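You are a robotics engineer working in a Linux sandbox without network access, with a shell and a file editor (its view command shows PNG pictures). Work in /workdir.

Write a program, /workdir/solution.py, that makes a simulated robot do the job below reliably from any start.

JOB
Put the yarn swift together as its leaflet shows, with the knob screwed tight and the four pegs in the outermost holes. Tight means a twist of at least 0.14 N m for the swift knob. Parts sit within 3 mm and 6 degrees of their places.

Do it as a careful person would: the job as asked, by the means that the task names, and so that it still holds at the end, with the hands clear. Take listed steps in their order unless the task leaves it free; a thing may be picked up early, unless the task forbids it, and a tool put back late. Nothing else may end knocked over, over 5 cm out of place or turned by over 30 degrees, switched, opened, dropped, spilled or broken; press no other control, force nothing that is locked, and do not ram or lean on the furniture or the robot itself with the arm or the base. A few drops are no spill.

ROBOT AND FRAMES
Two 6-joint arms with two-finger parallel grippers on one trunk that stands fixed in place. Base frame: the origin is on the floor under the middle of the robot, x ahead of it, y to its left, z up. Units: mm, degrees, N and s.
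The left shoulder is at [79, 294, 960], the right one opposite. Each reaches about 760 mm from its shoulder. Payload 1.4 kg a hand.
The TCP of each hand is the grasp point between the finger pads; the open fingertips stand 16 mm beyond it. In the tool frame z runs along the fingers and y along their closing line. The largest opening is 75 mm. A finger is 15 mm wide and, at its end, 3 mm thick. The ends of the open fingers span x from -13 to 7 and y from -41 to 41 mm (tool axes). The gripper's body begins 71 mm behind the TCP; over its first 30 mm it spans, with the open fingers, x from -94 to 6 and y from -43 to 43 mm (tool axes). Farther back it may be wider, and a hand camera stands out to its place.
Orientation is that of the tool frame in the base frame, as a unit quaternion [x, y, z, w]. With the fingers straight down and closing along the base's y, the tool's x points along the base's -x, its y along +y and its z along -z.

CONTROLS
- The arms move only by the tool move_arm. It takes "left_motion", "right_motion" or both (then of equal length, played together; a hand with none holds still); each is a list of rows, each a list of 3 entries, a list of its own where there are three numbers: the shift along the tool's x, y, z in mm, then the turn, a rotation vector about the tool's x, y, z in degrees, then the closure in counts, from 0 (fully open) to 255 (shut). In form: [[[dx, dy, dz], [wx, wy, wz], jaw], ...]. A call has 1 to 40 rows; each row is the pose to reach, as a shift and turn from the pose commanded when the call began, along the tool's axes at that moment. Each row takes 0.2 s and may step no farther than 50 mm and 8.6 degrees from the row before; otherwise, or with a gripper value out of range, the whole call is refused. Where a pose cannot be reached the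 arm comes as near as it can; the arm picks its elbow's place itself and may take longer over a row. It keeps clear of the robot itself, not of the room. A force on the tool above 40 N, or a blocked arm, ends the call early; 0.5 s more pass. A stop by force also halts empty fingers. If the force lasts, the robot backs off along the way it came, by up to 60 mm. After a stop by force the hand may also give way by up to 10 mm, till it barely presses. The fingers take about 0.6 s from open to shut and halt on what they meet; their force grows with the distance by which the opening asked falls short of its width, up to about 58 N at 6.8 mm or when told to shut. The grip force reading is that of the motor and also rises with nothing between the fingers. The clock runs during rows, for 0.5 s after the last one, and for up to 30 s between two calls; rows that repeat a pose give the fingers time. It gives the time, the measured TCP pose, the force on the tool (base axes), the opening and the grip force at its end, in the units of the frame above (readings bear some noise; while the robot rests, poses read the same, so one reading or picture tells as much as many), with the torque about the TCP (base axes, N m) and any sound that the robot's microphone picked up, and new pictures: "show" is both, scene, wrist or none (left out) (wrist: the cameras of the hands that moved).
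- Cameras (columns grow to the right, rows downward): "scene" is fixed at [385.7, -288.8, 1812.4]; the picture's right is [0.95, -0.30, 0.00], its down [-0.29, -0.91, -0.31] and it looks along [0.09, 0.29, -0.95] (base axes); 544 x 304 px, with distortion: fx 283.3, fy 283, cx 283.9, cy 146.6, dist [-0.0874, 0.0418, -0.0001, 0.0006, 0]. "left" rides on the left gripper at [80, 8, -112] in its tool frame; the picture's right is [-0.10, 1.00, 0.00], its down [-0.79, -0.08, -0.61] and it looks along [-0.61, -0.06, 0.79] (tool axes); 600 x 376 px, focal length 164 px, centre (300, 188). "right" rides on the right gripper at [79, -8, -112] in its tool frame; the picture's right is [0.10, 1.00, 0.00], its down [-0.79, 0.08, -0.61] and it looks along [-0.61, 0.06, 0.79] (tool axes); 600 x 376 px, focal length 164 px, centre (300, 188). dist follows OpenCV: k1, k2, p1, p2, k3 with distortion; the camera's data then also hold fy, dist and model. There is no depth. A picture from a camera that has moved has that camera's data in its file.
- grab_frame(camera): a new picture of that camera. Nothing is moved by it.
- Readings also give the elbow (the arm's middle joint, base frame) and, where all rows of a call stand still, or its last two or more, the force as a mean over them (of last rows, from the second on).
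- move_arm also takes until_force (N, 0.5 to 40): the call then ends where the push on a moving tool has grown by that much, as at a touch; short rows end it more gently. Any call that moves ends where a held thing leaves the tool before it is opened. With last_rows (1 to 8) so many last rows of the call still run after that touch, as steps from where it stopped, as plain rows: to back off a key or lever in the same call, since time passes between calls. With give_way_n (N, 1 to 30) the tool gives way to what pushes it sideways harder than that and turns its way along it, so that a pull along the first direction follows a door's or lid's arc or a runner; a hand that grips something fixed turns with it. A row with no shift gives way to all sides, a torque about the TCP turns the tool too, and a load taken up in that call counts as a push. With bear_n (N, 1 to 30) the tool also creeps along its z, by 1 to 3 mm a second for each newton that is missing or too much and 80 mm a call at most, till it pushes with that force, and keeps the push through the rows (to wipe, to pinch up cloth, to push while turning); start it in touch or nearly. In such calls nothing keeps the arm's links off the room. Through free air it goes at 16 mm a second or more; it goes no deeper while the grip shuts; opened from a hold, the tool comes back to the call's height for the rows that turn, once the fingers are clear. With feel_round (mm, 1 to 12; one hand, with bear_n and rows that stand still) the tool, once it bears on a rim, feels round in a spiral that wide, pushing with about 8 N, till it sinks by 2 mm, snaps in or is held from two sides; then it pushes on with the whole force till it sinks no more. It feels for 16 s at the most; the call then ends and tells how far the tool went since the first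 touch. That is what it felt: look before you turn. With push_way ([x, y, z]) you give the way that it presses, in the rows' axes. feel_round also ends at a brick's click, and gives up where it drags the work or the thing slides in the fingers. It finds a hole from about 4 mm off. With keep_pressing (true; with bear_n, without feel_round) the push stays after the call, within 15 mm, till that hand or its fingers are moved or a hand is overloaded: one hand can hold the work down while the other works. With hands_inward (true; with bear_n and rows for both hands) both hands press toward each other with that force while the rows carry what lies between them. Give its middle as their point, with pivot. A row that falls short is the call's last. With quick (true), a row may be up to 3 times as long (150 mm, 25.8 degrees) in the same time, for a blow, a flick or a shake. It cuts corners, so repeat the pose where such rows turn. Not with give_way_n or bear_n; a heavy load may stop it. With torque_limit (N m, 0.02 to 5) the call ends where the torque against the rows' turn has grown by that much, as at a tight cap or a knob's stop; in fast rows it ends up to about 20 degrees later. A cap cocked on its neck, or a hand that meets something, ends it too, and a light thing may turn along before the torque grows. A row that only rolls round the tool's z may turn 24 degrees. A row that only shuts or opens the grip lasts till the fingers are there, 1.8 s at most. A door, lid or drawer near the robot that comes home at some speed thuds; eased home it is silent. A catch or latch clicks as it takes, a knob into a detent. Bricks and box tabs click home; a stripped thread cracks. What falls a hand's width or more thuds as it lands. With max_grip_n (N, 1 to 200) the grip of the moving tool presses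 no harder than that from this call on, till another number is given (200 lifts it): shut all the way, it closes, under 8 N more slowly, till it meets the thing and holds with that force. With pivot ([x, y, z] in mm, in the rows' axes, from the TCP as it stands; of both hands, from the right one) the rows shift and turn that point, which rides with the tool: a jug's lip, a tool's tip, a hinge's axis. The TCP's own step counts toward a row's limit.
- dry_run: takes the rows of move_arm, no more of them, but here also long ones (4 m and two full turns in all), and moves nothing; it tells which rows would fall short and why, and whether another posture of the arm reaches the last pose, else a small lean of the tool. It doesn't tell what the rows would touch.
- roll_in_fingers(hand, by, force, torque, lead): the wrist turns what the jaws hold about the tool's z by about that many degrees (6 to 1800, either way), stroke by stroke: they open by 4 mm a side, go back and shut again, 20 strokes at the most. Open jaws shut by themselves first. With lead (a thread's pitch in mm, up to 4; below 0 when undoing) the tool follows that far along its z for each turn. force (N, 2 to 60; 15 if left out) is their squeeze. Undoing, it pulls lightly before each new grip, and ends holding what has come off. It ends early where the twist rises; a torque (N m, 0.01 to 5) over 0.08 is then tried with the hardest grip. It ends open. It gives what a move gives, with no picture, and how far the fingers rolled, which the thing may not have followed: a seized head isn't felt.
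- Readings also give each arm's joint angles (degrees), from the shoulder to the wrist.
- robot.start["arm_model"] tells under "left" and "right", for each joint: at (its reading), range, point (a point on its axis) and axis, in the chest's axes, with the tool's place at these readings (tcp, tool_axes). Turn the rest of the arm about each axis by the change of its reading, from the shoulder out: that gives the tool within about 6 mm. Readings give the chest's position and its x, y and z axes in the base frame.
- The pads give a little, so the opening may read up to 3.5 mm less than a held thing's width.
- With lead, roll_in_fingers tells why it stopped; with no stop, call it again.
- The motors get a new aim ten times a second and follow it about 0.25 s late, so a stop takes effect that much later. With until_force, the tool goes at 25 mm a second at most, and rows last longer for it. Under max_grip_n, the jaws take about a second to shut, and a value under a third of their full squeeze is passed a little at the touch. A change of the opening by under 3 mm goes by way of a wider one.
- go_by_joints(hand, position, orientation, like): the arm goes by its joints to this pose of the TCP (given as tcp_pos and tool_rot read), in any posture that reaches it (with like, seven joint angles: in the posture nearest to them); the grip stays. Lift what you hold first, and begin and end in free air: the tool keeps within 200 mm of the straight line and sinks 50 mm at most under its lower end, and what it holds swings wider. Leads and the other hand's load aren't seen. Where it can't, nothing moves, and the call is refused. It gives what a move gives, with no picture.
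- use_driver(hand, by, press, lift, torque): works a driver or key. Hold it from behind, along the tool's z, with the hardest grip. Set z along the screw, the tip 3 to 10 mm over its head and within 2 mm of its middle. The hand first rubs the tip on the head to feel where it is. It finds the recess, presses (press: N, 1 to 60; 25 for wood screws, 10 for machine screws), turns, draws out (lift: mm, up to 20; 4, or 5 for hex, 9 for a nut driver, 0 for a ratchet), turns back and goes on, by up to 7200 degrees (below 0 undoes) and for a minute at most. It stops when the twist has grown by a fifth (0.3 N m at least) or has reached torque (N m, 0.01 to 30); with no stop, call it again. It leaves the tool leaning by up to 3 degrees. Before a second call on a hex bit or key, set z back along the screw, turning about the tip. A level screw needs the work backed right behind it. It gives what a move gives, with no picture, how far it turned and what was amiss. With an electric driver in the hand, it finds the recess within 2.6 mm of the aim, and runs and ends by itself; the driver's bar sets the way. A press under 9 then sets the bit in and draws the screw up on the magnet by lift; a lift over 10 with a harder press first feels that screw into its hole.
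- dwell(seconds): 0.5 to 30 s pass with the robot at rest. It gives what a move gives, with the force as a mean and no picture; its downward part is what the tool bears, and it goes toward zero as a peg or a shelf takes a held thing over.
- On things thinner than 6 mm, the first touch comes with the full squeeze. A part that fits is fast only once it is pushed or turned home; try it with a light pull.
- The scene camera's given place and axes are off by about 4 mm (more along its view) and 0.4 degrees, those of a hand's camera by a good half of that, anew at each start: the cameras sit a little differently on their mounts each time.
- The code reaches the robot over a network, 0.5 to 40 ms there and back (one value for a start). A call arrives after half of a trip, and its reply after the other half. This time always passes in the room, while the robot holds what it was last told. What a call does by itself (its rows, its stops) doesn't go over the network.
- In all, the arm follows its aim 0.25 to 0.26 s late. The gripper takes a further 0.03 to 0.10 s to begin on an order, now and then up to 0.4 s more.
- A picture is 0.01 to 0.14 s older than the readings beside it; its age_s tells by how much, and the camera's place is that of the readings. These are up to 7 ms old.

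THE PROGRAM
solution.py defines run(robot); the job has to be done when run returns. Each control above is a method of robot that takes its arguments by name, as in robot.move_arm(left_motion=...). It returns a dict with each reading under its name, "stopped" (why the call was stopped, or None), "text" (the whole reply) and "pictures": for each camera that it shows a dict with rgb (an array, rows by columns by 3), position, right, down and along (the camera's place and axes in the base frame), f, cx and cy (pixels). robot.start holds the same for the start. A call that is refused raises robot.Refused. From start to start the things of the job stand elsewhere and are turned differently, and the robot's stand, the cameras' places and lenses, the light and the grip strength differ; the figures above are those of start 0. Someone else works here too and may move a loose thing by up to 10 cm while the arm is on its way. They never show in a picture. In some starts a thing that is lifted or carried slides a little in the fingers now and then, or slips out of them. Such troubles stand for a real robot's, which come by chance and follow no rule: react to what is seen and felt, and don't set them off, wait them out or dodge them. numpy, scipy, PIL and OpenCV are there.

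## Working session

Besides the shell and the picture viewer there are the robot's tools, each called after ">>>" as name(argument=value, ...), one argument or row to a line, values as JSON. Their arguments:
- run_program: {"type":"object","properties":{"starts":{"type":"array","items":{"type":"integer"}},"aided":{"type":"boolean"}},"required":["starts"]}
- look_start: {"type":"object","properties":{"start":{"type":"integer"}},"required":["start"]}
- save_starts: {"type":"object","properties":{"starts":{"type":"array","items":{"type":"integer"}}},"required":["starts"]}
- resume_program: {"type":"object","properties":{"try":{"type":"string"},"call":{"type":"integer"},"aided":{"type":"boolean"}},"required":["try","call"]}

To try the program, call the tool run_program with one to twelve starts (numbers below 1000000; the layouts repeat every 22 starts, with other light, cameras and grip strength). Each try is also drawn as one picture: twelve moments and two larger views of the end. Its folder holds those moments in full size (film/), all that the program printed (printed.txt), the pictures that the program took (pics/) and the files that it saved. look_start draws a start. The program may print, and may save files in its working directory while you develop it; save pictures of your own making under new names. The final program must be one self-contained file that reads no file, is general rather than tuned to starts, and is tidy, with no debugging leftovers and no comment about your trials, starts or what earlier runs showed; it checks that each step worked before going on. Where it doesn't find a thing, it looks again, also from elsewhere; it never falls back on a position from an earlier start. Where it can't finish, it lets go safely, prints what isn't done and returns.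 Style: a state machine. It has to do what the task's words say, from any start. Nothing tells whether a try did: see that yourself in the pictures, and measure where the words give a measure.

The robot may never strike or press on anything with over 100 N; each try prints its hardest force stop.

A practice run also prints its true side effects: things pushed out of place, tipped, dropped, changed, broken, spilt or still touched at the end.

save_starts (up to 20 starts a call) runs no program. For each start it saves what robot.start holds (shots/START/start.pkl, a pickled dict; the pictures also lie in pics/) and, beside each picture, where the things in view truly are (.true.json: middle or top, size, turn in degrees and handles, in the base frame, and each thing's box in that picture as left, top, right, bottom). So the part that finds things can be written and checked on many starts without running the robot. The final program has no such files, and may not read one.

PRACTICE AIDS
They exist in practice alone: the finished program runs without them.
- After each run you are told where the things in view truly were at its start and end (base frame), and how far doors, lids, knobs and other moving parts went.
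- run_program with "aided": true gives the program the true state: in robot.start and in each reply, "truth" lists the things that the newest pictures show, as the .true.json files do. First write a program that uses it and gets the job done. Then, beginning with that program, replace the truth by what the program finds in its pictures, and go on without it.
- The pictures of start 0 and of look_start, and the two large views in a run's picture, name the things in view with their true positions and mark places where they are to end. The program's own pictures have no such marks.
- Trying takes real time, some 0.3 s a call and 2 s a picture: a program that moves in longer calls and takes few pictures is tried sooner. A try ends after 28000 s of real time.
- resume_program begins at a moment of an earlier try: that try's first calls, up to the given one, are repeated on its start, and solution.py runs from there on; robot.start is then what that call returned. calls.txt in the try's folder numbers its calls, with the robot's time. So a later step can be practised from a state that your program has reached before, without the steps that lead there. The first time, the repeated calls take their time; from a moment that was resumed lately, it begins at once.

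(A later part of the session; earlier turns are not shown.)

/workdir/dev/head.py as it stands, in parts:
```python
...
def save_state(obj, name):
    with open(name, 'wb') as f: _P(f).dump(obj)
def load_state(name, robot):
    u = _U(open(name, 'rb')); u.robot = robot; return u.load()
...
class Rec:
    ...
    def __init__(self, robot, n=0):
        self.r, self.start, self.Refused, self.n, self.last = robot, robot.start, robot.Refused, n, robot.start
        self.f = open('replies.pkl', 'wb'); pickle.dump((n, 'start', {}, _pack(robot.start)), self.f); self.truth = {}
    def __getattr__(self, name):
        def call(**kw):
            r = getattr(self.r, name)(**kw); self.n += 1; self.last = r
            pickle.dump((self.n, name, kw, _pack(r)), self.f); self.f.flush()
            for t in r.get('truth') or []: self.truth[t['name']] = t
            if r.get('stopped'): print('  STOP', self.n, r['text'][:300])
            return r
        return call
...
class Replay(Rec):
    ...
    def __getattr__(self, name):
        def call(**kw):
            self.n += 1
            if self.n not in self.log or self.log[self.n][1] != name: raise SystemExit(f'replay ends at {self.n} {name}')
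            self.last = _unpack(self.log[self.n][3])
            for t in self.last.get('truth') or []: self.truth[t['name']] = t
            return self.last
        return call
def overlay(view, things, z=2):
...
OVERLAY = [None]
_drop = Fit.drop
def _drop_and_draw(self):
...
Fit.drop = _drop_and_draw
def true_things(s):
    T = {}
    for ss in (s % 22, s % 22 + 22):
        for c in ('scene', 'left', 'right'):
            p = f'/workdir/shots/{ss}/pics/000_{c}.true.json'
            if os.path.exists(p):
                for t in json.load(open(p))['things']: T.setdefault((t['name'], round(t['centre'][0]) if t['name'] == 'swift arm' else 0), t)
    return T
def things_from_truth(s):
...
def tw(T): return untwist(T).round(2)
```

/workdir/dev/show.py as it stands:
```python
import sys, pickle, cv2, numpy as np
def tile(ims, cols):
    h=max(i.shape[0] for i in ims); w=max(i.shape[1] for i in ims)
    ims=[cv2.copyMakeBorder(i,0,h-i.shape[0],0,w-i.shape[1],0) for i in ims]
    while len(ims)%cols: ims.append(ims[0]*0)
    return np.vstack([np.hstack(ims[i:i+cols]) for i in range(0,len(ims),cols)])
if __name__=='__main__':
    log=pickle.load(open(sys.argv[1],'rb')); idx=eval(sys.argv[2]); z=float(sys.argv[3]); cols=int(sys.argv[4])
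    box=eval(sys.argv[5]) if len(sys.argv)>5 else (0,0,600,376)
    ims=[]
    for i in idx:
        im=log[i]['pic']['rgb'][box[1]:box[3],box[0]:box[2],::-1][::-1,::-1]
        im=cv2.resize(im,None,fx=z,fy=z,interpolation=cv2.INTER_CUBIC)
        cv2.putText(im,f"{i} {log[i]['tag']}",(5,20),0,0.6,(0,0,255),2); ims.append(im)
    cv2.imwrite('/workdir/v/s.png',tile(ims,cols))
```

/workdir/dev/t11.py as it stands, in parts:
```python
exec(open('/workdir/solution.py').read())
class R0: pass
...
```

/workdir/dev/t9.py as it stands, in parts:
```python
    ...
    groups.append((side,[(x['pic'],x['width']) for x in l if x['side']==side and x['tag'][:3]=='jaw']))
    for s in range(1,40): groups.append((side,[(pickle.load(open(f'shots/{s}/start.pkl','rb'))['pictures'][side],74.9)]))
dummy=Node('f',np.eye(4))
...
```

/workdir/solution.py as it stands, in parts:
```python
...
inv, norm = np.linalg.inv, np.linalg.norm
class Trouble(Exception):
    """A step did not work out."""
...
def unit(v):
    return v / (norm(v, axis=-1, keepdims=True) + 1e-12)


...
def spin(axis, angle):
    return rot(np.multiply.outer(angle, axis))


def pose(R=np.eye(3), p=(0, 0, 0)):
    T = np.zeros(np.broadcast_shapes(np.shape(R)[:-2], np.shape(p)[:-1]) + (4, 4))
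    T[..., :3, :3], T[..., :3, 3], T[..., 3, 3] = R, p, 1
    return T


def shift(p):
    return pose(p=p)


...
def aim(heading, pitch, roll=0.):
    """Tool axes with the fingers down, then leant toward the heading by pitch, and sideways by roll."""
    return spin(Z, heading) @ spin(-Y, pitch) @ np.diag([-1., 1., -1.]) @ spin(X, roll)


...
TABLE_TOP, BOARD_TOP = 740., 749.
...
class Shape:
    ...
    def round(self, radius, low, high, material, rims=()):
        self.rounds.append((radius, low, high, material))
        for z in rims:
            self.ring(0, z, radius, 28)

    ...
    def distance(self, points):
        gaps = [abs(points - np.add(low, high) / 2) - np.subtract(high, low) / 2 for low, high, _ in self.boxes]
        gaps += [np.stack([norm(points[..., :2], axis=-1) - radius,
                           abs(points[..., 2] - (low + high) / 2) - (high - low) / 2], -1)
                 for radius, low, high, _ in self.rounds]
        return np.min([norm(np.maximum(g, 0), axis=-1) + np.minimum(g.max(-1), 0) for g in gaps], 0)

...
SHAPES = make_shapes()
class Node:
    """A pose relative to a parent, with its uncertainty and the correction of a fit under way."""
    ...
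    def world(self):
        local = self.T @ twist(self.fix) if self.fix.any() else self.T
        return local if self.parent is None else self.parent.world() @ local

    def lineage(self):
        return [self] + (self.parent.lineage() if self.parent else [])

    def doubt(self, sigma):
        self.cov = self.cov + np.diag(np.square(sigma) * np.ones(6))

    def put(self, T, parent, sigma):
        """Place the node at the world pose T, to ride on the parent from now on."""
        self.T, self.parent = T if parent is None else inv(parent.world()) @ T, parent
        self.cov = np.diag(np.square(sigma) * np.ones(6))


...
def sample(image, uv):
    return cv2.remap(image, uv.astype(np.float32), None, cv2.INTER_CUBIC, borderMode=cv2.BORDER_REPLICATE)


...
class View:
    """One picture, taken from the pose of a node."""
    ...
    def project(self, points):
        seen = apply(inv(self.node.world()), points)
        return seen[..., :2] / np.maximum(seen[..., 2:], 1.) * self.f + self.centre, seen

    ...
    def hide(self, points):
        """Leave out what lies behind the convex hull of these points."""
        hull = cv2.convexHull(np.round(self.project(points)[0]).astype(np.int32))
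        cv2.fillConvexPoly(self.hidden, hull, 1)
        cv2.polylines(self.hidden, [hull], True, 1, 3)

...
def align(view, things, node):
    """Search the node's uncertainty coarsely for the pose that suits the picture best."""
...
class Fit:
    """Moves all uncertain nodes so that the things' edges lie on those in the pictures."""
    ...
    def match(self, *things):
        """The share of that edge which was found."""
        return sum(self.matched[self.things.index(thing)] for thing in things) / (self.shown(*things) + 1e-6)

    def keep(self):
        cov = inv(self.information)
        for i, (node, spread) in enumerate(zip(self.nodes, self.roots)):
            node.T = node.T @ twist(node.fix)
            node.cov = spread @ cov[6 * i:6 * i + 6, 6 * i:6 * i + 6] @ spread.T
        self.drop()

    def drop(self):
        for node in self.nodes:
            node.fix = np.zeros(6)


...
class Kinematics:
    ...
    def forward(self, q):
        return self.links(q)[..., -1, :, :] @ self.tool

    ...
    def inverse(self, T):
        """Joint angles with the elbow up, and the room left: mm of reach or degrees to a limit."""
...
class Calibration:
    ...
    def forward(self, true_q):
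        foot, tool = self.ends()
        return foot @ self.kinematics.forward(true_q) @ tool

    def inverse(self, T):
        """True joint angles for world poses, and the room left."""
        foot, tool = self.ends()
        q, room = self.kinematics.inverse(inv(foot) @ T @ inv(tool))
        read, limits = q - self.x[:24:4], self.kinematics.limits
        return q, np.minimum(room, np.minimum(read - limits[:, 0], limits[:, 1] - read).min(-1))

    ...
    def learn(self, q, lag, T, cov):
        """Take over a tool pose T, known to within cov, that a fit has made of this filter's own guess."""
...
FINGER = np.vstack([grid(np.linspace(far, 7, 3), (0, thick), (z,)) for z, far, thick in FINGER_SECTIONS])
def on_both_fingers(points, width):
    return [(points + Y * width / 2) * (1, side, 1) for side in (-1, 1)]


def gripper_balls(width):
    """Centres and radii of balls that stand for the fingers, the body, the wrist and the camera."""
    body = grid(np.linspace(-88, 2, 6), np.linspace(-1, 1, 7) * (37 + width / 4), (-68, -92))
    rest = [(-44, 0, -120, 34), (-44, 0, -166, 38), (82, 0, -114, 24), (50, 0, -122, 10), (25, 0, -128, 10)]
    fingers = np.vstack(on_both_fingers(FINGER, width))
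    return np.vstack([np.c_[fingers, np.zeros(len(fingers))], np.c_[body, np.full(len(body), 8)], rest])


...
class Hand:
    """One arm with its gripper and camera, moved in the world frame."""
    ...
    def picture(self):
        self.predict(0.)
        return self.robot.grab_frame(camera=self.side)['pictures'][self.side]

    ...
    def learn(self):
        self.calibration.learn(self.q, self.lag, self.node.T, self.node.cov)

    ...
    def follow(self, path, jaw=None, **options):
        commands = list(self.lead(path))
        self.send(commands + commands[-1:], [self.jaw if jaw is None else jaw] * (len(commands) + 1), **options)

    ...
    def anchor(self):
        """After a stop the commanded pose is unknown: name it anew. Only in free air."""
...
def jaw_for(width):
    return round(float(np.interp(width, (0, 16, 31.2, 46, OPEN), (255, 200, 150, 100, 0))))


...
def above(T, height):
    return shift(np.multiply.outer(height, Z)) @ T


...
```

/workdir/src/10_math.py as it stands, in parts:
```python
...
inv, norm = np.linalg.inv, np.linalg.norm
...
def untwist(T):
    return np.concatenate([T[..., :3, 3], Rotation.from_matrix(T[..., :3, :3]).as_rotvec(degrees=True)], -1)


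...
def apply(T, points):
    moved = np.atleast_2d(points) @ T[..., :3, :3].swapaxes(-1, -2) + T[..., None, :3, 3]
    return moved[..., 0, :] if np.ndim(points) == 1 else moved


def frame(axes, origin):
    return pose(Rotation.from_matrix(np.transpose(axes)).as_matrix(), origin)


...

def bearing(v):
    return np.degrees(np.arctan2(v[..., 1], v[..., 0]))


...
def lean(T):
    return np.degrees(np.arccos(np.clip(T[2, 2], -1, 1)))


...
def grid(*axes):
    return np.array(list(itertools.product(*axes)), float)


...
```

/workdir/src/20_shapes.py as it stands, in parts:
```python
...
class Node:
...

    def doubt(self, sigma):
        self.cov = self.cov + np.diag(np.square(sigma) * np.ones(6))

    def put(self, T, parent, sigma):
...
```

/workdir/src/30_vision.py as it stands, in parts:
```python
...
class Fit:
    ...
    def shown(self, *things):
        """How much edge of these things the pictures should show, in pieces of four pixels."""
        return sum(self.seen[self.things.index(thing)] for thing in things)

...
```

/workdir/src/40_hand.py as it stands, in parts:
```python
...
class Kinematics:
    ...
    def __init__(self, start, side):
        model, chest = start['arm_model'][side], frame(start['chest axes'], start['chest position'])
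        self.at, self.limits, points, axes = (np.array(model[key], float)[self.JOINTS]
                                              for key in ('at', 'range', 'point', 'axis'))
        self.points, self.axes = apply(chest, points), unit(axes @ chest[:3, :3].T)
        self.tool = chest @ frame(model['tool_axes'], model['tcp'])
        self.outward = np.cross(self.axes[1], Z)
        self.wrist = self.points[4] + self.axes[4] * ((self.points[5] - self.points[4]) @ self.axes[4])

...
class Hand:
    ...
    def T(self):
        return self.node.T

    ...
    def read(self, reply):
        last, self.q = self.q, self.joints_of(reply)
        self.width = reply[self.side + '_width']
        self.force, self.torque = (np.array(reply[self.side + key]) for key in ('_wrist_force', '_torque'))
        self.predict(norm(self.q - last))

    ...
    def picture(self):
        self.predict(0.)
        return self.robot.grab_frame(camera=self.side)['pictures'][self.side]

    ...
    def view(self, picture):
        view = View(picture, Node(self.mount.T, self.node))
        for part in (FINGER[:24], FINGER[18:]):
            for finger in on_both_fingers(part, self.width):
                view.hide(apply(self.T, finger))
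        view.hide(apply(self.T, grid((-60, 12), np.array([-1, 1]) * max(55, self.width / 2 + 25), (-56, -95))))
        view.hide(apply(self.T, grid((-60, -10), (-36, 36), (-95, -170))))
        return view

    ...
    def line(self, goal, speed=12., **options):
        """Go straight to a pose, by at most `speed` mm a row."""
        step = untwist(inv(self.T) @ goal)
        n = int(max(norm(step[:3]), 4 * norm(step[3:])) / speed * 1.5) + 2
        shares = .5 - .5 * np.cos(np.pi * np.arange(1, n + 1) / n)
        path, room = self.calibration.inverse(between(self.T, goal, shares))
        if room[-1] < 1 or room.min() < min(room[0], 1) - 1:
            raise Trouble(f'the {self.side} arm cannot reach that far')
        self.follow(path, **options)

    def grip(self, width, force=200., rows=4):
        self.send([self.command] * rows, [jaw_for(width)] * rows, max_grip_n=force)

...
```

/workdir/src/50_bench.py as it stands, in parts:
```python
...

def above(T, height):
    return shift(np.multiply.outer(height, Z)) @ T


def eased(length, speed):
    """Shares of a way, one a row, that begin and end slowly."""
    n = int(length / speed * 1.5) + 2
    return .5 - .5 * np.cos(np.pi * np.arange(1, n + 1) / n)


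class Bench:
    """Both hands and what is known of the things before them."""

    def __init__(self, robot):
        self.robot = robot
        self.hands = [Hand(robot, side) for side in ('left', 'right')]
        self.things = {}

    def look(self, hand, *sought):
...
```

View /workdir/v/s.png

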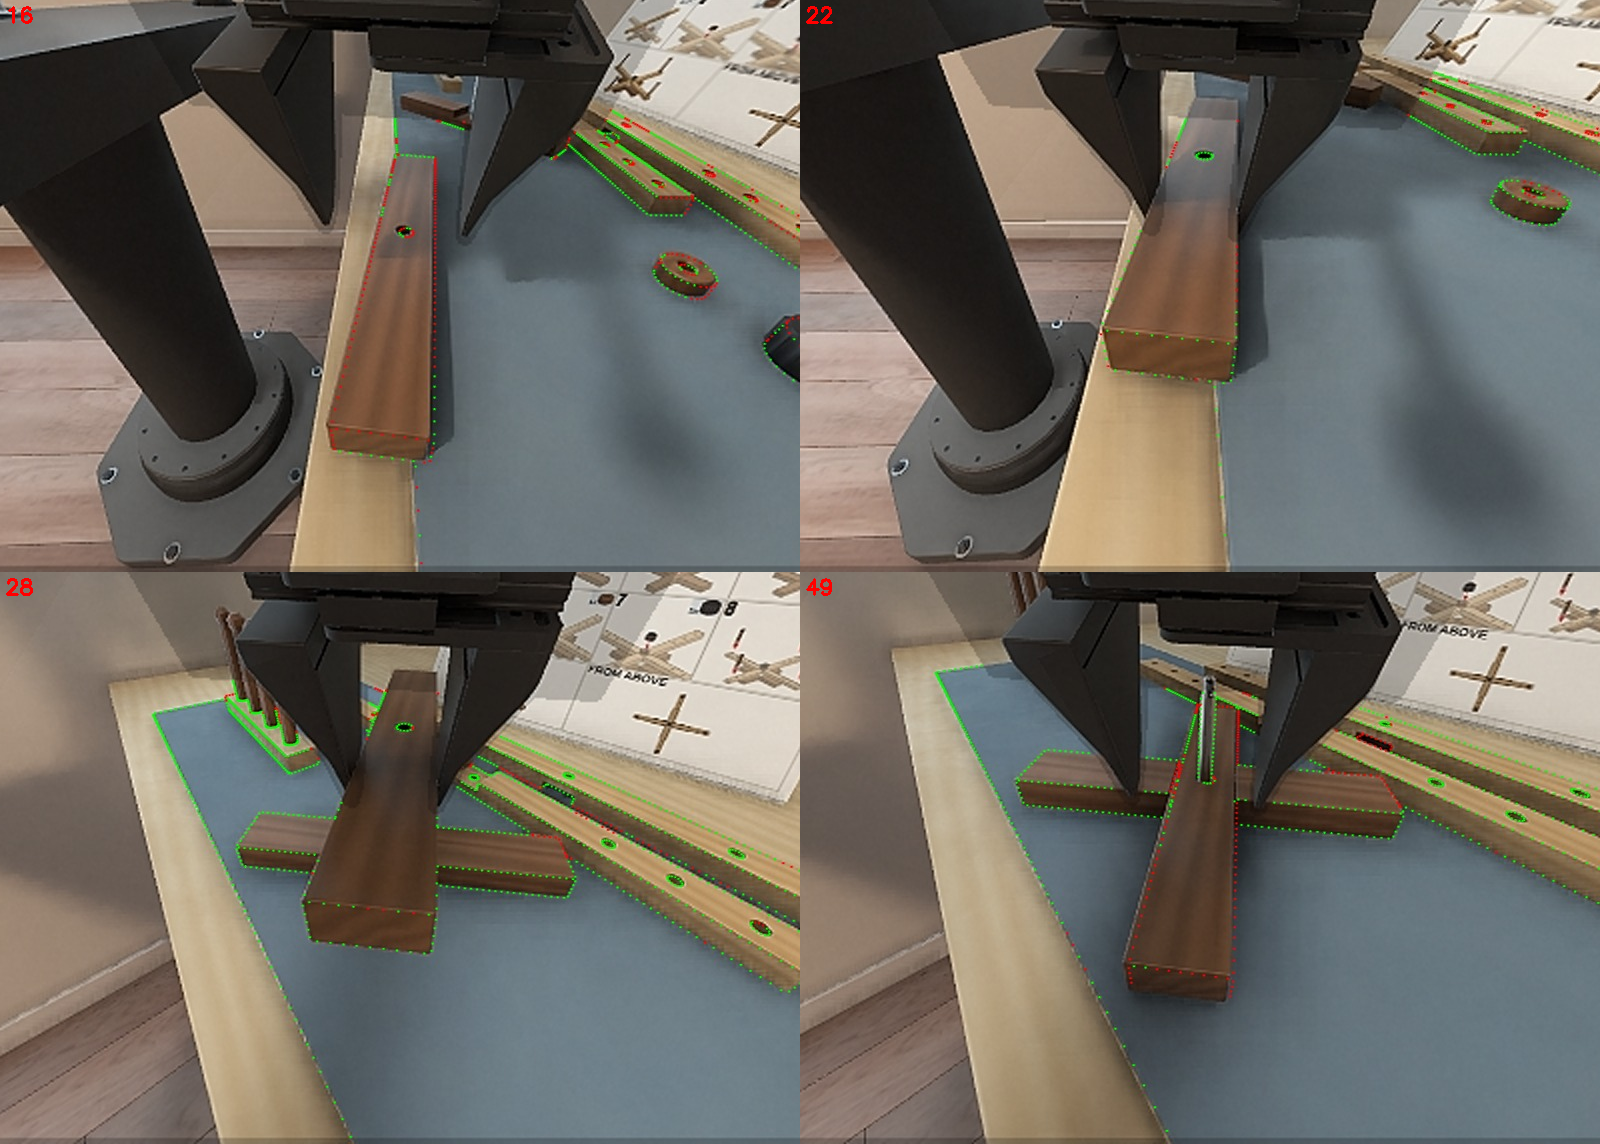

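```bash
cd /workdir && python3 - <<'EOF'
s=open('src/40_hand.py').read()
s=s.replace("""        view.hide(apply(self.T, grid((-60, 12), np.array([-1, 1]) * max(55, self.width / 2 + 25), (-56, -95))))
        view.hide(apply(self.T, grid((-60, -10), (-36, 36), (-95, -170))))
""","""        slides = max(52, self.width / 2 + 25)
        for block in (((-60, 11), (-slides, slides), (-58, -66)), ((-60, 0), (-47, 47), (-66, -105)),
                      ((-60, -12), (-33, 33), (-95, -170))):
            view.hide(apply(self.T, grid(*block)))
""")
s=s.replace("""        n = int(max(norm(step[:3]), 4 * norm(step[3:])) / speed * 1.5) + 2
        shares = .5 - .5 * np.cos(np.pi * np.arange(1, n + 1) / n)
""","""        shares = eased(max(norm(step[:3]), 4 * norm(step[3:])), speed)
""")
open('src/40_hand.py','w').write(s)
s=open('src/50_bench.py').read()
a=s.index("def above"); b=s.index("class Bench")
blk=s[a:b]; s=s.replace(blk,'')
open('src/50_bench.py','w').write(s)
s=open('src/10_math.py').read()
s=s.replace("def bearing",blk+"def bearing")
open('src/10_math.py','w').write(s)
s=open('dev/head.py').read()
a=s.index("_drop = Fit.drop"); b=s.index("def true_things")
s=s[:a]+'''_drop, _keep = Fit.drop, Fit.keep
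def _draw(self):
    if OVERLAY[0] is not None and not isinstance(self.views[0], FingerView):
        os.makedirs(OVERLAY[0][1], exist_ok=True)
        cv2.imwrite(f'{OVERLAY[0][1]}/{OVERLAY[0][0].n:04d}.jpg', overlay(self.views[-1], self.things)[::-1, ::-1], [1, 92])
def _keep2(self):
    _draw(self); _keep(self)
Fit.keep = _keep2
'''+s[b:]
s=s.replace("r = getattr(self.r, name)(**kw); self.n += 1; self.last = r","t0 = time.time(); r = getattr(self.r, name)(**kw); self.n += 1; self.last = r; self.spent[name] = self.spent.get(name, 0) + time.time() - t0").replace("self.truth = {}\n    def __getattr__(self, name):\n        def call(**kw):\n            t0","self.truth = {}; self.spent = {}\n    def __getattr__(self, name):\n        def call(**kw):\n            t0")
open('dev/head.py','w').write(s)
EOF
cat > dev/t12.py <<'EOF'
exec(open('/workdir/solution.py').read())
from show import tile
ims=[]
for s in range(22):
    st=pickle.load(open(f'shots/{s}/start.pkl','rb')); p=st['pictures']['scene']
    v=View(p,Node(frame([p['right'],p['down'],p['along']],p['position'])))
    try: c=things_from_truth(s)['board'].T[:3,3]
    except Exception as e: print(s,e); continue
    g=grid(np.arange(450,-250,-2.5),np.arange(500,-700,-2.5)); P=np.c_[g+c[:2],np.full(len(g),740)]
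    im=sample(v.rgb,v.project(P)[0].reshape(280,480,2)).clip(0,255).astype(np.uint8)[:,:,::-1].copy()
    for x in (200,): cv2.line(im,(0,int((450-x)/2.5)),(480,int((450-x)/2.5)),(0,0,255))
    cv2.putText(im,str(s),(5,20),0,.7,(0,0,255),2); ims.append(cv2.resize(im,None,fx=.8,fy=.8,interpolation=cv2.INTER_AREA))
cv2.imwrite('v/s.png',tile(ims,4))
EOF
dev/mk dev/head.py; PYTHONPATH=$PYTHONPATH:dev python3 dev/t12.py
```

```text
(no output)
```

View /workdir/v/s.png

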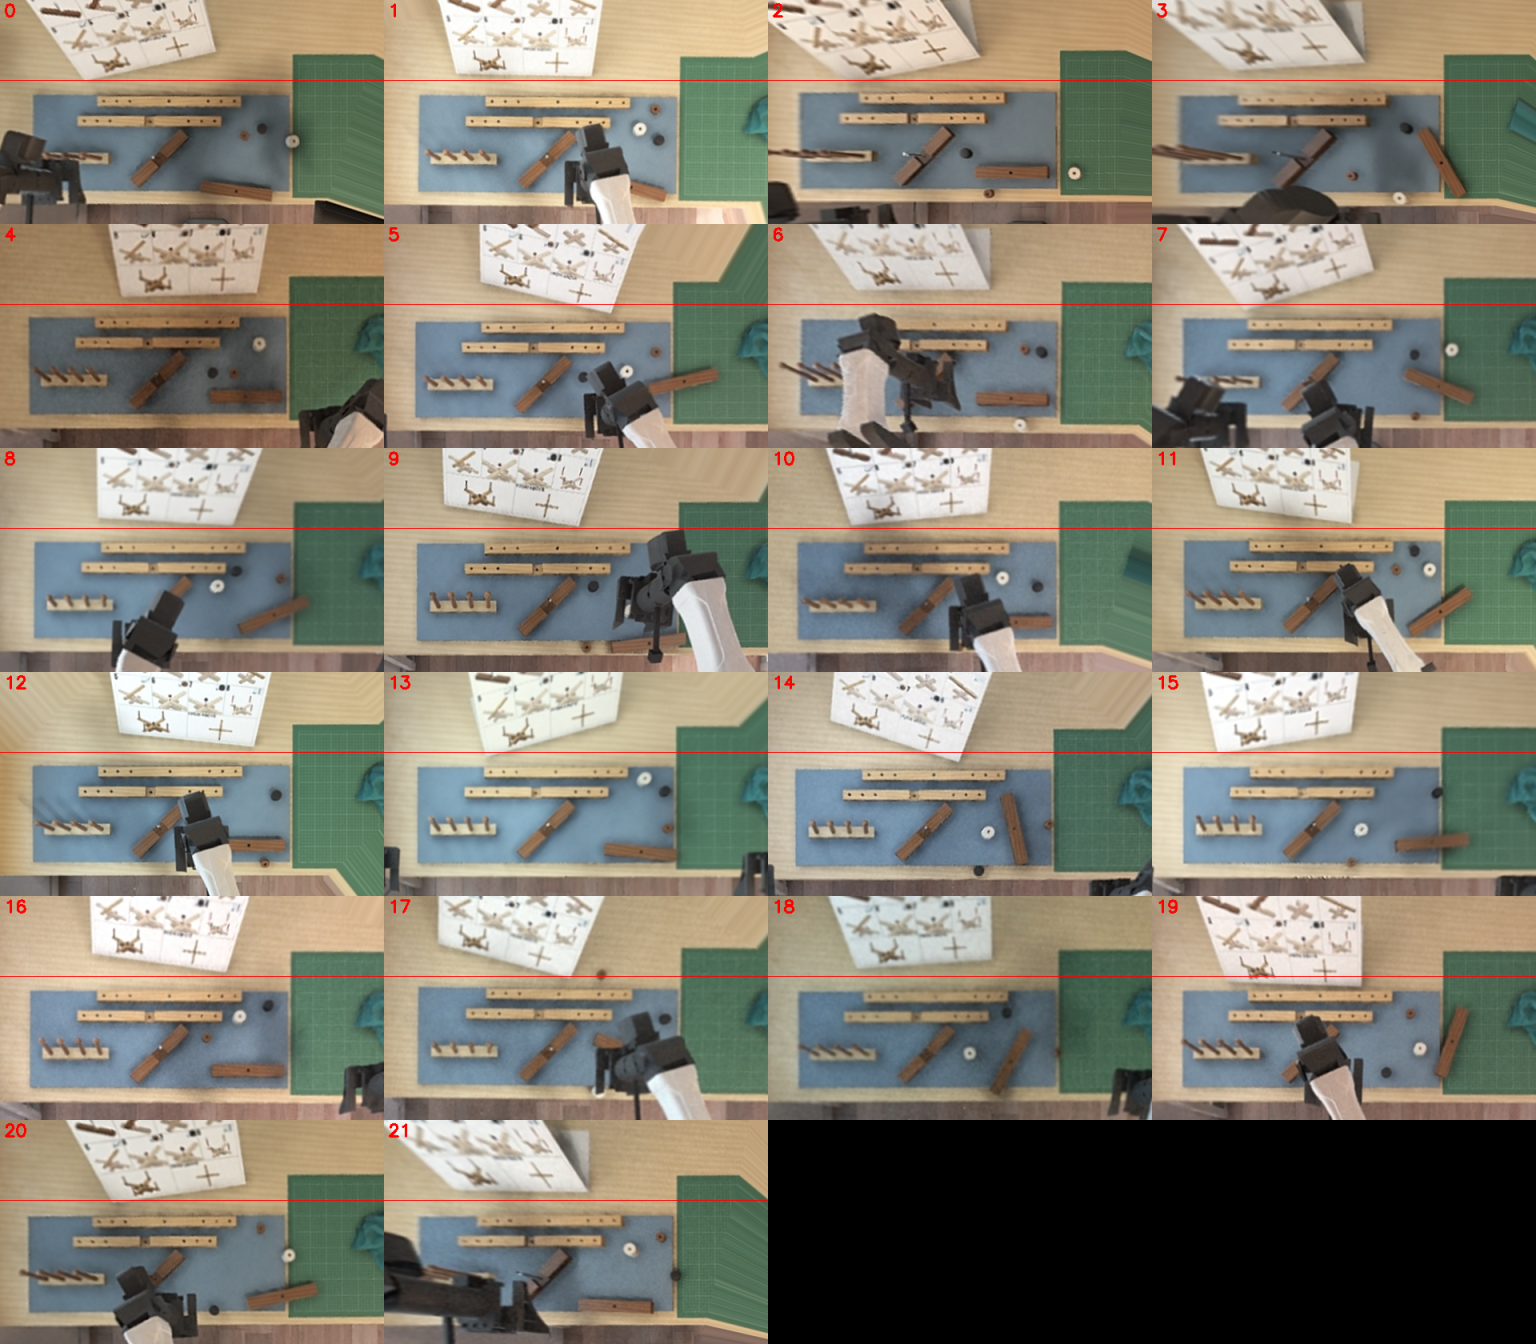

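```bash
cd /workdir && cat > src/50_bench.py <<'EOF'
# ------------------------------------------------------------------------- the bench and its map

ON_PLANE = np.array([1., 1., 0., 0., 0., .4])
FREE = np.array([1., 1., 1., 1., 1., 1.])
FINGER_ROOM = 18.


def grasps(kind):
    """Tool poses in a part's frame that pinch it, and how awkward each is."""
    shape, headings = SHAPES[kind], np.arange(0, 360, 15)
    if shape.boxes:
        offsets = np.array([20, 34, 46, 62, 80, 100])[:4 if shape.length < 300 else None]
        rolls = (0,) if shape.length < 300 else np.arange(-21, 22, 3)
        offset, heading, pitch, roll = grid(np.r_[-offsets, offsets], (0, 180), np.arange(-10, 41, 10), rolls).T
        cost = (abs(offset) / 45) ** 2 + (roll / 6) ** 2
    else:
        pitches = np.arange(10, 66, 5) if kind == 'peg' else np.arange(-24, 49, 6)
        offset, heading, pitch, roll = grid((0,), headings, pitches, (0,)).T
        cost = np.zeros(len(offset))
    R = spin(X, roll) @ aim(heading, pitch)
    place = np.outer(offset, X) - R @ (.5, 0, 2 if kind == 'peg' else 9)
    if kind == 'peg':
        place[:, 2] += 88
    else:
        tips = np.vstack(on_both_fingers(FINGER[:6], shape.width + 4))
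        place[:, 2] = 2.2 - (R @ tips.T)[:, 2].min(1)
    return pose(R, place), cost + ((pitch - (35 if kind == 'peg' else 22)) / 18) ** 2


class Plan:
    """Which hand takes a part, how, and to which seat."""

    def __init__(self, hand, part, grasp, seat, cost):
        self.hand, self.part, self.grasp, self.seat, self.cost = hand, part, grasp, seat, cost


class Bench:
    """Both hands and what is known of the things before them."""

    def __init__(self, robot):
        self.robot = robot
        self.hands = [Hand(robot, side) for side in ('left', 'right')]
        self.things = {}

    def look(self, hand, *sought):
        """Take a picture and correct the hand and the things by it; `sought` ones may be far off."""
        view, things = hand.view(hand.picture()), list(self.things.values())
        still = [thing for thing in things if hand.node not in thing.lineage()]
        for thing in things:
            if thing.kind != 'board' and thing.parent is None:
                thing.doubt(ON_PLANE * .15)
        if np.trace(hand.node.cov[3:, 3:]) > .6:
            align(view, things, hand.node)
        for thing in sought:
            align(view, things, thing)
        fit = Fit([view], things)
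        if fit.match(*still) < .4:
            fit.drop()
            return None
        fit.keep()
        hand.learn()
        return fit

    def gaps(self, points, spare=()):
        """How far points are from the table and, less a margin, from the things on it."""
        gaps = points[..., 2] - TABLE_TOP
        for thing in self.things.values():
            if thing not in spare and not any(hand.load is thing for hand in self.hands):
                margin = 0 if thing.kind == 'board' else 2.5
                gaps = np.minimum(gaps, thing.shape.distance(apply(inv(thing.world()), points)) - margin)
        return gaps

    def clearance(self, tools, width, spare=(), load=None):
        """How far the gripper, with a load in it, stays from everything else at these poses."""
        balls = gripper_balls(width)
        if load:
            hull = apply(load.T, load.shape.hull())
            balls = np.vstack([balls, np.c_[hull, np.zeros(len(hull))]])
        return (self.gaps(apply(tools, balls[:, :3]), spare) - balls[:, 3]).min(-1)

    def plan(self, part, seats, lift, extra=0., hands=None):
        """The easiest way to take a part to one of the seats, coming from `lift` mm above it."""
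        def strain(hand, tools, height):
            room = np.minimum(hand.calibration.inverse(tools)[1], hand.calibration.inverse(above(tools, height))[1] + 1)
            return np.where(room > 4, 14 / np.maximum(room, 4), np.inf)

        holds, awkward = grasps(part.kind)
        opening, best = part.shape.width + FINGER_ROOM, None
        for hand in hands or self.hands:
            picks = part.world() @ holds
            cost = awkward + strain(hand, picks, 22)
            usable = np.flatnonzero(cost < np.inf)
            usable = usable[np.argsort(cost[usable])][:400]
            if len(usable):
                gap = self.clearance(picks[usable], opening, [part])
                usable = usable[gap > 1.5][:120]
            if len(usable) == 0:
                continue
            total = cost[usable, None] + extra + strain(hand, seats @ holds[usable, None], lift)
            for flat in np.argsort(total, None)[:300]:
                i, k = np.unravel_index(flat, total.shape)
                if total[i, k] >= (best.cost if best else np.inf):
                    break
                if self.clearance(seats[k] @ holds[usable[i]], part.shape.width + 12, [part]) > 1.5:
                    best = Plan(hand, part, holds[usable[i]], k, total[i, k])
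        return best

    @staticmethod
    def within_reach(hand, tools):
        """The poses, drawn toward the arm's foot as far as it takes to reach them."""
        for _ in range(5):
            inward = unit((hand.kinematics.points[0] - tools[..., :3, 3]) * (1, 1, 0))
            tools = shift(inward * np.clip(4 - hand.calibration.inverse(tools)[1], 0, 40)[..., None]) @ tools
        return tools

    def climb(self, hand, start, height):
        """True joint angles on the way up from a pose."""
        return hand.calibration.inverse(self.within_reach(hand, above(start, height * np.r_[0, eased(height, 25)])))[0]

    def rise(self, hand, height):
        hand.follow(self.climb(hand, hand.T, height)[1:])

    def travel(self, hand, goal, width=None):
        """Go to a pose through free air, over the things in the way."""
        if hand.adrift:
            hand.anchor()
        top, best = max(hand.T[2, 3], goal[2, 3]), None
        for level in (0, top, top + 25, top + 50, top + 80, top + 120, top + 160):
            up, down = (self.climb(hand, T, max(level - T[2, 3], 0)) for T in (hand.T, goal))
            ends = hand.calibration.forward(np.array([up[-1], down[-1]]))
            length = max(norm(ends[1, :3, 3] - ends[0, :3, 3]), 5 * abs(down[-1] - up[-1]).max())
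            probes = up[-1] + np.outer(np.linspace(0, 1, int(length / 12) + 2), down[-1] - up[-1])
            gap = self.clearance(hand.calibration.forward(probes), max(hand.width, width or 0), load=hand.load).min()
            if best is None or gap > best[0]:
                across = up[-1] + np.outer(eased(length, 36), down[-1] - up[-1])
                best = gap, np.vstack([up[1:] if level > hand.T[2, 3] else up[:0], across,
                                       down[-2::-1] if level > goal[2, 3] else down[:0]])
            if gap > 15:
                break
        if best[0] < 3:
            raise Trouble(f'there is no free way for the {hand.side} hand')
        hand.follow(best[1], None if width is None else jaw_for(width))


EOF
cat > dev/t13.py <<'EOF'
exec(open('/workdir/solution.py').read())
class R0: pass
def desc(p):
    if p is None: return 'NONE'
    G=p.grasp; return f"{p.hand.side[0]} c{p.cost:4.1f} off{G[0,3]:4.0f} pitch{np.degrees(np.arcsin(-G[2,0])):3.0f} roll{np.degrees(np.arcsin(G[2,1])):3.0f} seat{p.seat:2d}"
yaws=np.arange(0,360,15.)
for s in range(22):
    r=R0(); r.start=pickle.load(open(f'shots/{s}/start.pkl','rb'))
    b=Bench(r); th=b.things=things_from_truth(s); base=th['base']; o=f'{s:2d} {base.T[:2,3]} '; t=time.time()
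    for name,z,ys,lift in (('foot',0,np.array([90,270.]),88),('spacer',20,yaws,70),('lower',42,np.array([150,330.]),48),('upper',42,np.array([60,240.]),48),('washer',60,yaws,28),('knob',72,yaws,16)):
        if name not in th: continue
        if name=='upper': th[name].T=shift((-62,0,0))@th[name].T
        seats=base.world()@pose(spin(Z,ys),Z*z)
        p=b.plan(th[name],seats,lift)
        if name in('lower','upper') or p is None or p.cost>3: o+=f'| {name} {desc(p)} '
        th[name].put(seats[p.seat if p else 0],base,0)
    print(o,f'{time.time()-t:.1f}s')
EOF
dev/mk dev/head.py; PYTHONPATH=$PYTHONPATH:dev python3 dev/t13.py
```

```text
 0 [472.  23.] | spacer NONE | lower l c 3.8 off -66 pitch 30 roll  3 seat 1 | upper l c 4.2 off -51 pitch 40 roll  3 seat 0 | washer NONE  2.1s
 1 [ 472. -127.] | spacer NONE | lower r c 2.4 off  24 pitch 30 roll -3 seat 1 | upper r c 2.3 off -30 pitch 30 roll -3 seat 1 | washer NONE  2.2s
 2 [522. -27.] | spacer NONE | lower NONE | upper NONE | washer NONE  1.7s
 3 [ 472. -127.] | spacer NONE | lower r c 2.4 off  24 pitch 30 roll -3 seat 1 | upper r c 2.3 off -30 pitch 30 roll -3 seat 1 | washer NONE  2.5s
 4 [472. -77.] | spacer NONE | lower r c 3.0 off  25 pitch 40 roll -3 seat 1 | upper r c 2.9 off -29 pitch 40 roll -3 seat 1 | washer NONE | knob NONE  2.4s
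 5 [472.  23.] | spacer NONE | lower l c 3.8 off -66 pitch 30 roll  3 seat 1 | upper l c 4.2 off -51 pitch 40 roll  3 seat 0 | washer NONE | knob NONE  2.1s
 6 [472. -27.] | spacer NONE | lower r c 4.4 off  51 pitch 40 roll -3 seat 1 | upper r c 3.6 off  66 pitch 30 roll -3 seat 1 | washer NONE  1.5s
 7 [472.  23.] | spacer NONE | lower l c 3.8 off -66 pitch 30 roll  3 seat 1 | upper l c 4.2 off -51 pitch 40 roll  3 seat 0 | washer NONE  1.4s
 8 [472.  73.] | spacer NONE | lower l c 2.5 off  15 pitch 40 roll  3 seat 1 | upper l c 2.9 off -39 pitch 40 roll  3 seat 0 | washer NONE  2.6s
 9 [472. -77.] | foot NONE | spacer NONE | lower r c 3.0 off  25 pitch 40 roll -3 seat 1 | upper r c 2.9 off -29 pitch 40 roll -3 seat 1 | washer NONE | knob NONE  2.4s
10 [472. -77.] | spacer NONE | lower r c 3.0 off  25 pitch 40 roll -3 seat 1 | upper r c 2.9 off -29 pitch 40 roll -3 seat 1 | washer NONE  2.2s
11 [472.  73.] | spacer NONE | lower l c 2.5 off  15 pitch 40 roll  3 seat 1 | upper l c 2.9 off -39 pitch 40 roll  3 seat 0 | washer NONE  2.1s
12 [472. -77.] | spacer NONE | lower r c 3.0 off  25 pitch 40 roll -3 seat 1 | upper r c 2.9 off -29 pitch 40 roll -3 seat 1 | washer NONE  1.9s
13 [472.  23.] | spacer NONE | lower l c 3.8 off -66 pitch 30 roll  3 seat 1 | upper l c 4.2 off -51 pitch 40 roll  3 seat 0 | washer NONE  2.0s
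14 [522. -27.] | spacer NONE | lower NONE | upper NONE | washer NONE  1.6s
15 [522. -27.] | spacer NONE | lower NONE | upper NONE | washer NONE  1.9s
16 [472.  23.] | spacer NONE | lower l c 3.8 off -66 pitch 30 roll  3 seat 1 | upper l c 4.2 off -51 pitch 40 roll  3 seat 0 | washer NONE  1.4s
17 [472. -77.] | spacer NONE | lower r c 3.0 off  25 pitch 40 roll -3 seat 1 | upper r c 2.9 off -29 pitch 40 roll -3 seat 1 | washer NONE  1.6s
18 [472.  73.] | spacer NONE | lower l c 2.5 off  15 pitch 40 roll  3 seat 1 | upper l c 2.9 off -39 pitch 40 roll  3 seat 0 | washer NONE  2.1s
19 [472. -77.] | spacer NONE | lower r c 3.0 off  25 pitch 40 roll -3 seat 1 | upper r c 2.9 off -29 pitch 40 roll -3 seat 1 | washer NONE  2.0s
20 [472. -27.] | spacer NONE | lower r c 4.4 off  51 pitch 40 roll -3 seat 1 | upper r c 3.6 off  66 pitch 30 roll -3 seat 1 | washer NONE  2.1s
21 [472.  23.] | spacer NONE | lower l c 3.8 off -66 pitch 30 roll  3 seat 1 | upper l c 4.2 off -51 pitch 40 roll  3 seat 0 | washer NONE  2.1s
```

```bash
cd /workdir && sed -i 's/if self.clearance(seats\[k\] @ holds\[usable\[i\]\], part.shape.width + 12, \[part\]) > 1.5:/if self.clearance(above(seats[k] @ holds[usable[i]], 3), part.shape.width + 12, [part]) > 1.5:/' src/50_bench.py && cat > dev/t14.py <<'EOF'
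exec(open('/workdir/solution.py').read())
class R0: pass
s=2
r=R0(); r.start=pickle.load(open(f'shots/{s}/start.pkl','rb'))
b=Bench(r); th=b.things=things_from_truth(s); base=th['base']
th['foot'].put(base.world()@pose(spin(Z,90)),base,0); th['spacer'].put(base.world()@shift(Z*20),base,0)
G,c=grasps('lower'); h=b.hands[1]
for dy in (0,-60,-120,-180):
    P=shift((0,dy,0))@th['lower'].world()@G; room=h.calibration.inverse(P)[1]; ok=np.flatnonzero(room>4); gap=b.clearance(P[ok],48,[th['lower']])
    print(dy,len(ok),(gap>1.5).sum())
    for i in ok[np.argsort(c[ok])][:5]: print('   ',c[i].round(1),G[i][0,3].round(),np.degrees(np.arcsin(-G[i][2,0])).round(),np.degrees(np.arcsin(G[i][2,1])).round(),room[i].round(),b.clearance(P[i],48,[th['lower']]).round(1))
for yaw in (15,45,75,105,135,-45,-75):
  for h in b.hands:
    P=pose(spin(Z,yaw),base.T[:3,3]+Z*90)@G; room=h.calibration.inverse(P)[1]; ok=np.flatnonzero(room>4)
    for i in ok[np.argsort(c[ok])][:1]: print(yaw,h.side,c[i].round(1),G[i][0,3].round(),np.degrees(np.arcsin(-G[i][2,0])).round(),np.degrees(np.arcsin(G[i][2,1])).round(),room[i].round())
EOF
dev/mk dev/head.py; PYTHONPATH=$PYTHONPATH:dev python3 dev/t14.py;  PYTHONPATH=$PYTHONPATH:dev python3 dev/t13.py | sed 's/| lower[^|]*| upper[^|]*//' 
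```

```text
0 52 0
    8.3 51.0 38.0 -15.0 6.0 0.4
    9.1 67.0 38.0 -15.0 10.0 0.4
    9.6 84.0 29.0 -15.0 5.0 -2.2
    9.9 105.0 39.0 -12.0 5.0 -3.0
    10.2 25.0 38.0 -18.0 10.0 0.0
-60 125 0
    5.6 39.0 39.0 -12.0 5.0 -2.8
    6.0 51.0 39.0 -12.0 6.0 -3.3
    6.6 24.0 29.0 -15.0 5.0 -2.2
    6.9 67.0 39.0 -12.0 8.0 0.7
    7.0 38.0 29.0 -15.0 8.0 -2.9
-120 228 0
    4.4 24.0 29.0 -12.0 5.0 0.7
    4.8 38.0 29.0 -12.0 7.0 0.7
    5.2 -15.0 39.0 -12.0 5.0 -3.0
    5.2 25.0 39.0 -12.0 9.0 0.7
    5.2 50.0 29.0 -12.0 8.0 0.7
-180 337 0
    4.2 23.0 20.0 -12.0 7.0 0.7
    4.4 24.0 29.0 -12.0 10.0 0.7
    4.4 -16.0 29.0 -12.0 7.0 0.7
    4.6 37.0 20.0 -12.0 8.0 0.7
    4.8 -30.0 29.0 -12.0 6.0 0.7
15 left 0.4 -24.0 30.0 0.0 16.0
15 right 0.2 -23.0 20.0 0.0 37.0
45 left 4.2 17.0 20.0 -12.0 7.0
45 right 0.2 -23.0 20.0 0.0 37.0
75 left 1.4 24.0 30.0 6.0 7.0
75 right 0.2 -23.0 20.0 0.0 23.0
105 left 0.4 24.0 30.0 0.0 31.0
105 right 0.5 -23.0 20.0 -3.0 6.0
135 left 0.2 23.0 20.0 0.0 13.0
135 right 0.5 23.0 20.0 3.0 5.0
-45 left 0.2 -23.0 20.0 0.0 13.0
-45 right 0.5 -23.0 20.0 3.0 5.0
-75 left 0.4 16.0 30.0 0.0 4.0
-75 right 0.5 23.0 20.0 -3.0 6.0
 0 [472.  23.] 
 1 [ 472. -127.] 
 2 [522. -27.] 
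 3 [ 472. -127.] 
 4 [472. -77.] | knob NONE  1.1s
 5 [472.  23.] | knob NONE  1.1s
 6 [472. -27.] 
 7 [472.  23.] 
 8 [472.  73.] 
 9 [472. -77.] | foot NONE | knob NONE  1.1s
10 [472. -77.] 
11 [472.  73.] 
12 [472. -77.] 
13 [472.  23.] 
14 [522. -27.] 
15 [522. -27.] 
16 [472.  23.] | washer NONE  1.0s
17 [472. -77.] 
18 [472.  73.] 
19 [472. -77.] 
20 [472. -27.] 
21 [472.  23.] 
```

```bash
cd /workdir && python3 - <<'EOF'
s=open('src/20_shapes.py').read()
s=s.replace('''    def doubt(self, sigma):
        self.cov = self.cov + np.diag(np.square(sigma) * np.ones(6))
''','''    def doubt(self, sigma, axes=None):
        """Add uncertainty, given in the node's own axes or in those of a world pose."""
        T = np.eye(4) if axes is None else inv(self.world()) @ axes
        R = T[:3, :3]
        spread = np.block([[R, np.radians(np.cross(T[:3, 3], R.T).T)], [np.zeros((3, 3)), R]]) * sigma
        self.cov = self.cov + spread @ spread.T
''')
open('src/20_shapes.py','w').write(s)
s=open('src/50_bench.py').read()
s=s.replace("""shape.width + 4))
        place[:, 2] = 2.2 -""","""shape.width + FINGER_ROOM))
        place[:, 2] = 2. -""").replace("FINGER_ROOM = 18.","FINGER_ROOM = 16.").replace("gap > 1.5","gap > 1").replace("[part]) > 1.5","[part]) > 1")
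open('src/50_bench.py','w').write(s)
EOF
cat > src/70_skills.py <<'EOF'
# --------------------------------------------------------------------------------------- skills

SLIDE = np.array([3., .3, 3., 1., 4., 1.])


class Lost(Trouble):
    """A part is not where it was thought to be."""

    def __init__(self, part):
        super().__init__(f'the {part.kind} is not where it was')
        self.part = part


class Worker(Bench):
    """What the hands can do with the parts."""

    def park(self, hand):
        side = 1 if hand.side == 'left' else -1
        rest = pose(aim(0, 12), (290, side * 430, 960))
        if norm(hand.T[:3, 3] - rest[:3, 3]) > 40:
            self.travel(hand, rest)

    def make_room(self, hand):
        for other in self.hands:
            if other is not hand:
                self.park(other)

    def sight(self, hand, part, doubt, axes=None):
        """Look at a part that should be in view; if it doesn't match, search near by."""
        before = part.T, part.cov
        fit = self.look(hand)
        if fit and fit.match(part) > .7:
            return fit
        part.T, part.cov = before
        part.doubt(doubt, axes)
        fit = self.look(hand, part, again=True)
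        if fit and fit.match(part) > .5:
            return fit
        raise Lost(part)

    def pick(self, plan):
        hand, part = plan.hand, plan.part
        first, clear = part.world(), part.shape.height - plan.grasp[2, 3] + 24

        def grasp(height=0.):
            return self.within_reach(hand, above(part.world() @ plan.grasp, height))

        self.make_room(hand)
        self.travel(hand, grasp(clear + 22), part.shape.width + FINGER_ROOM)
        for height in (clear, 0, 0, 0):
            self.sight(hand, part, ON_PLANE * 5)
            if norm(part.world()[:3, 3] - first[:3, 3]) > 6:
                raise Trouble(f'the {part.kind} lies elsewhere')
            miss = hand.T[:3, 3] - grasp()[:3, 3]
            if norm(miss[:2]) < 2 and -2 < miss[2] < 1.2:
                break
            hand.line(grasp(height), 8)
        hand.grip(0, rows=6)
        if not -4 < hand.width - part.shape.width < 6:
            hand.grip(part.shape.width + FINGER_ROOM)
            self.rise(hand, clear)
            raise Lost(part)
        part.doubt(ON_PLANE * 1.5)
        self.sight(hand, part, FREE * 2)
        part.put(part.world(), hand.node, 0)
        part.doubt((.4, .3, .4, .5, 1, .4), hand.T)
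        hand.load = part
        self.rise(hand, 25)

    def let_go(self, hand, parent=None):
        part = hand.load
        hand.grip(part.shape.width + 12)
        part.put(part.world(), parent, FREE * 1.5)
        hand.load = None
        self.rise(hand, part.shape.height + 34 - (hand.T[2, 3] - part.world()[2, 3]) + 10)

    def miss(self, hand, seat):
        """Where the held part is, seen from its seat."""
        return untwist(inv(seat()) @ hand.load.world())

    def lower_onto(self, hand, seat, mouth):
        """Bring the held part down on its seat; it meets bolt or hole `mouth` mm above that."""
        part = hand.load

        def tool(height):
            return above(seat(), height) @ inv(part.T)

        self.travel(hand, self.within_reach(hand, tool(mouth + 22)))
        for height in (8, 4, 3, 3, 3):
            self.sight(hand, part, SLIDE, hand.T)
            miss = self.miss(hand, seat)
            if norm(miss[:2]) < 1.1 and miss[2] < mouth + 9:
                break
            hand.line(tool(mouth + height), 4)
        for height in (mouth - 12, 3):
            if height >= 3:
                hand.line(tool(height), 4)
                self.sight(hand, part, SLIDE, hand.T)
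                miss = self.miss(hand, seat)
                if miss[2] > height + 5 or norm(miss[:2]) > 4:
                    raise Trouble(f'the {part.kind} sticks')
        hand.line(tool(-3), 3)
        self.sight(hand, part, SLIDE, hand.T)


EOF
python3 - <<'EOF'
s=open('/workdir/src/50_bench.py').read()
s=s.replace('''    def look(self, hand, *sought):
        """Take a picture and correct the hand and the things by it; `sought` ones may be far off."""
        view, things = hand.view(hand.picture()), list(self.things.values())
''','''    def look(self, hand, *sought, again=False):
        """Take a picture and correct the hand and the things by it; `sought` ones may be far off."""
        if not again:
            self.picture = hand.picture()
        view, things = hand.view(self.picture), list(self.things.values())
''').replace("        self.things = {}\n","        self.things, self.picture = {}, None\n")
open('/workdir/src/50_bench.py','w').write(s)
EOF
cat > dev/log.py <<'EOF'
def _wrap_look():
    old = Bench.look
    def look(self, hand, *sought, **kw):
        f = old(self, hand, *sought, **kw); fr = sys._getframe(1); part = hand.load
        if fr.f_code.co_name == 'sight': part = fr.f_locals['part']; fr = fr.f_back
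        part = part or (sought[0] if sought else None)
        o = f"{self.robot.n:4d} {hand.side[0]} {fr.f_code.co_name:10s} " + ('FAIL' if f is None else f'{f.match(*f.things):.2f}') + f" tcp{hand.T[:3,3].round(1)} F{hand.force} w{hand.width}"
        if part is not None and f is not None and part in f.things:
            W = part.world(); c = apply(W, Z * part.shape.height / 2)
            o += f" {part.kind} {f.match(part):.2f}/{f.shown(part):.0f} {c.round(1)} y{bearing(W[:3,0]):.1f} t{lean(W):.1f}"
            ts = [t for t in self.robot.last.get('truth') or [] if t['name'].split()[-1] in (part.kind, 'arm' if part.kind in ('lower', 'upper') else '')]
            if ts:
                t = min(ts, key=lambda t: norm(t['centre'] - c)); o += f" TRUE d{(c - t['centre']).round(1)} y{t['yaw']:.0f} t{t['tilt']}"
        if 'seat' in fr.f_locals and hand.load and callable(fr.f_locals['seat']): o += f" miss{self.miss(hand, fr.f_locals['seat']).round(1)}"
        print(o); return f
    Bench.look = look
_wrap_look()
def desc(p):
    if p is None: return 'NONE'
    G=p.grasp; return f"{p.part.kind} {p.hand.side[0]} c{p.cost:4.1f} off{G[0,3]:4.0f} pitch{np.degrees(np.arcsin(-G[2,0])):3.0f} roll{np.degrees(np.arcsin(G[2,1])):3.0f} seat{p.seat:2d}"
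def resume(robot, path):
    n = int(path.split('_')[-1].split('.')[0]); robot = Rec(robot, n); OVERLAY[0] = (robot, 'ov')
    return robot, load_state(path, robot)
EOF
cat > dev/x2.py <<'EOF'
def fit_part(b, name, z, ys, mouth):
    th = b.things; base = th['base']; part = th[name]
    seats = pose(spin(Z, np.array(ys, float)), Z * z)
    for k in range(3):
        p = b.plan(part, base.world() @ seats, mouth + 8); print(desc(p))
        try:
            b.pick(p); break
        except Trouble as e: print('trouble', e)
    b.lower_onto(p.hand, lambda: base.world() @ seats[p.seat], mouth)
    b.let_go(p.hand, base); b.sight(p.hand, part, FREE * 3); print('seated', tw(inv(seats[p.seat]) @ part.T))
    part.T = seats[p.seat]; part.cov = np.diag([.1, .1, .1, 0, 0, 1.])
    save_state(b, f'state_{b.robot.n}.pkl'); print('SAVED', b.robot.n, b.robot.spent, b.robot.last.get('t'))
    return p.hand
def run(robot):
    robot, b = resume(robot, '/workdir/runs/011_start0/state_49.pkl'); b.__class__ = Worker
    th = b.things; L, R = b.hands; th['foot'].put(th['base'].world() @ pose(spin(Z, 90)), th['base'], 0)
    sp = th['spacer']; sp.put(shift((526, -386, 757)) @ pose(spin(X, 26)) @ shift(-Z * 11), None, (2, 2, 1.5, 5, 5, 0))
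    fit_part(b, 'spacer', 20, np.arange(0, 360, 15), 62)
    fit_part(b, 'lower', 42, (150, 330), 40)
EOF
dev/mk dev/head.py dev/log.py dev/x2.py
```

```text
(no output)
```

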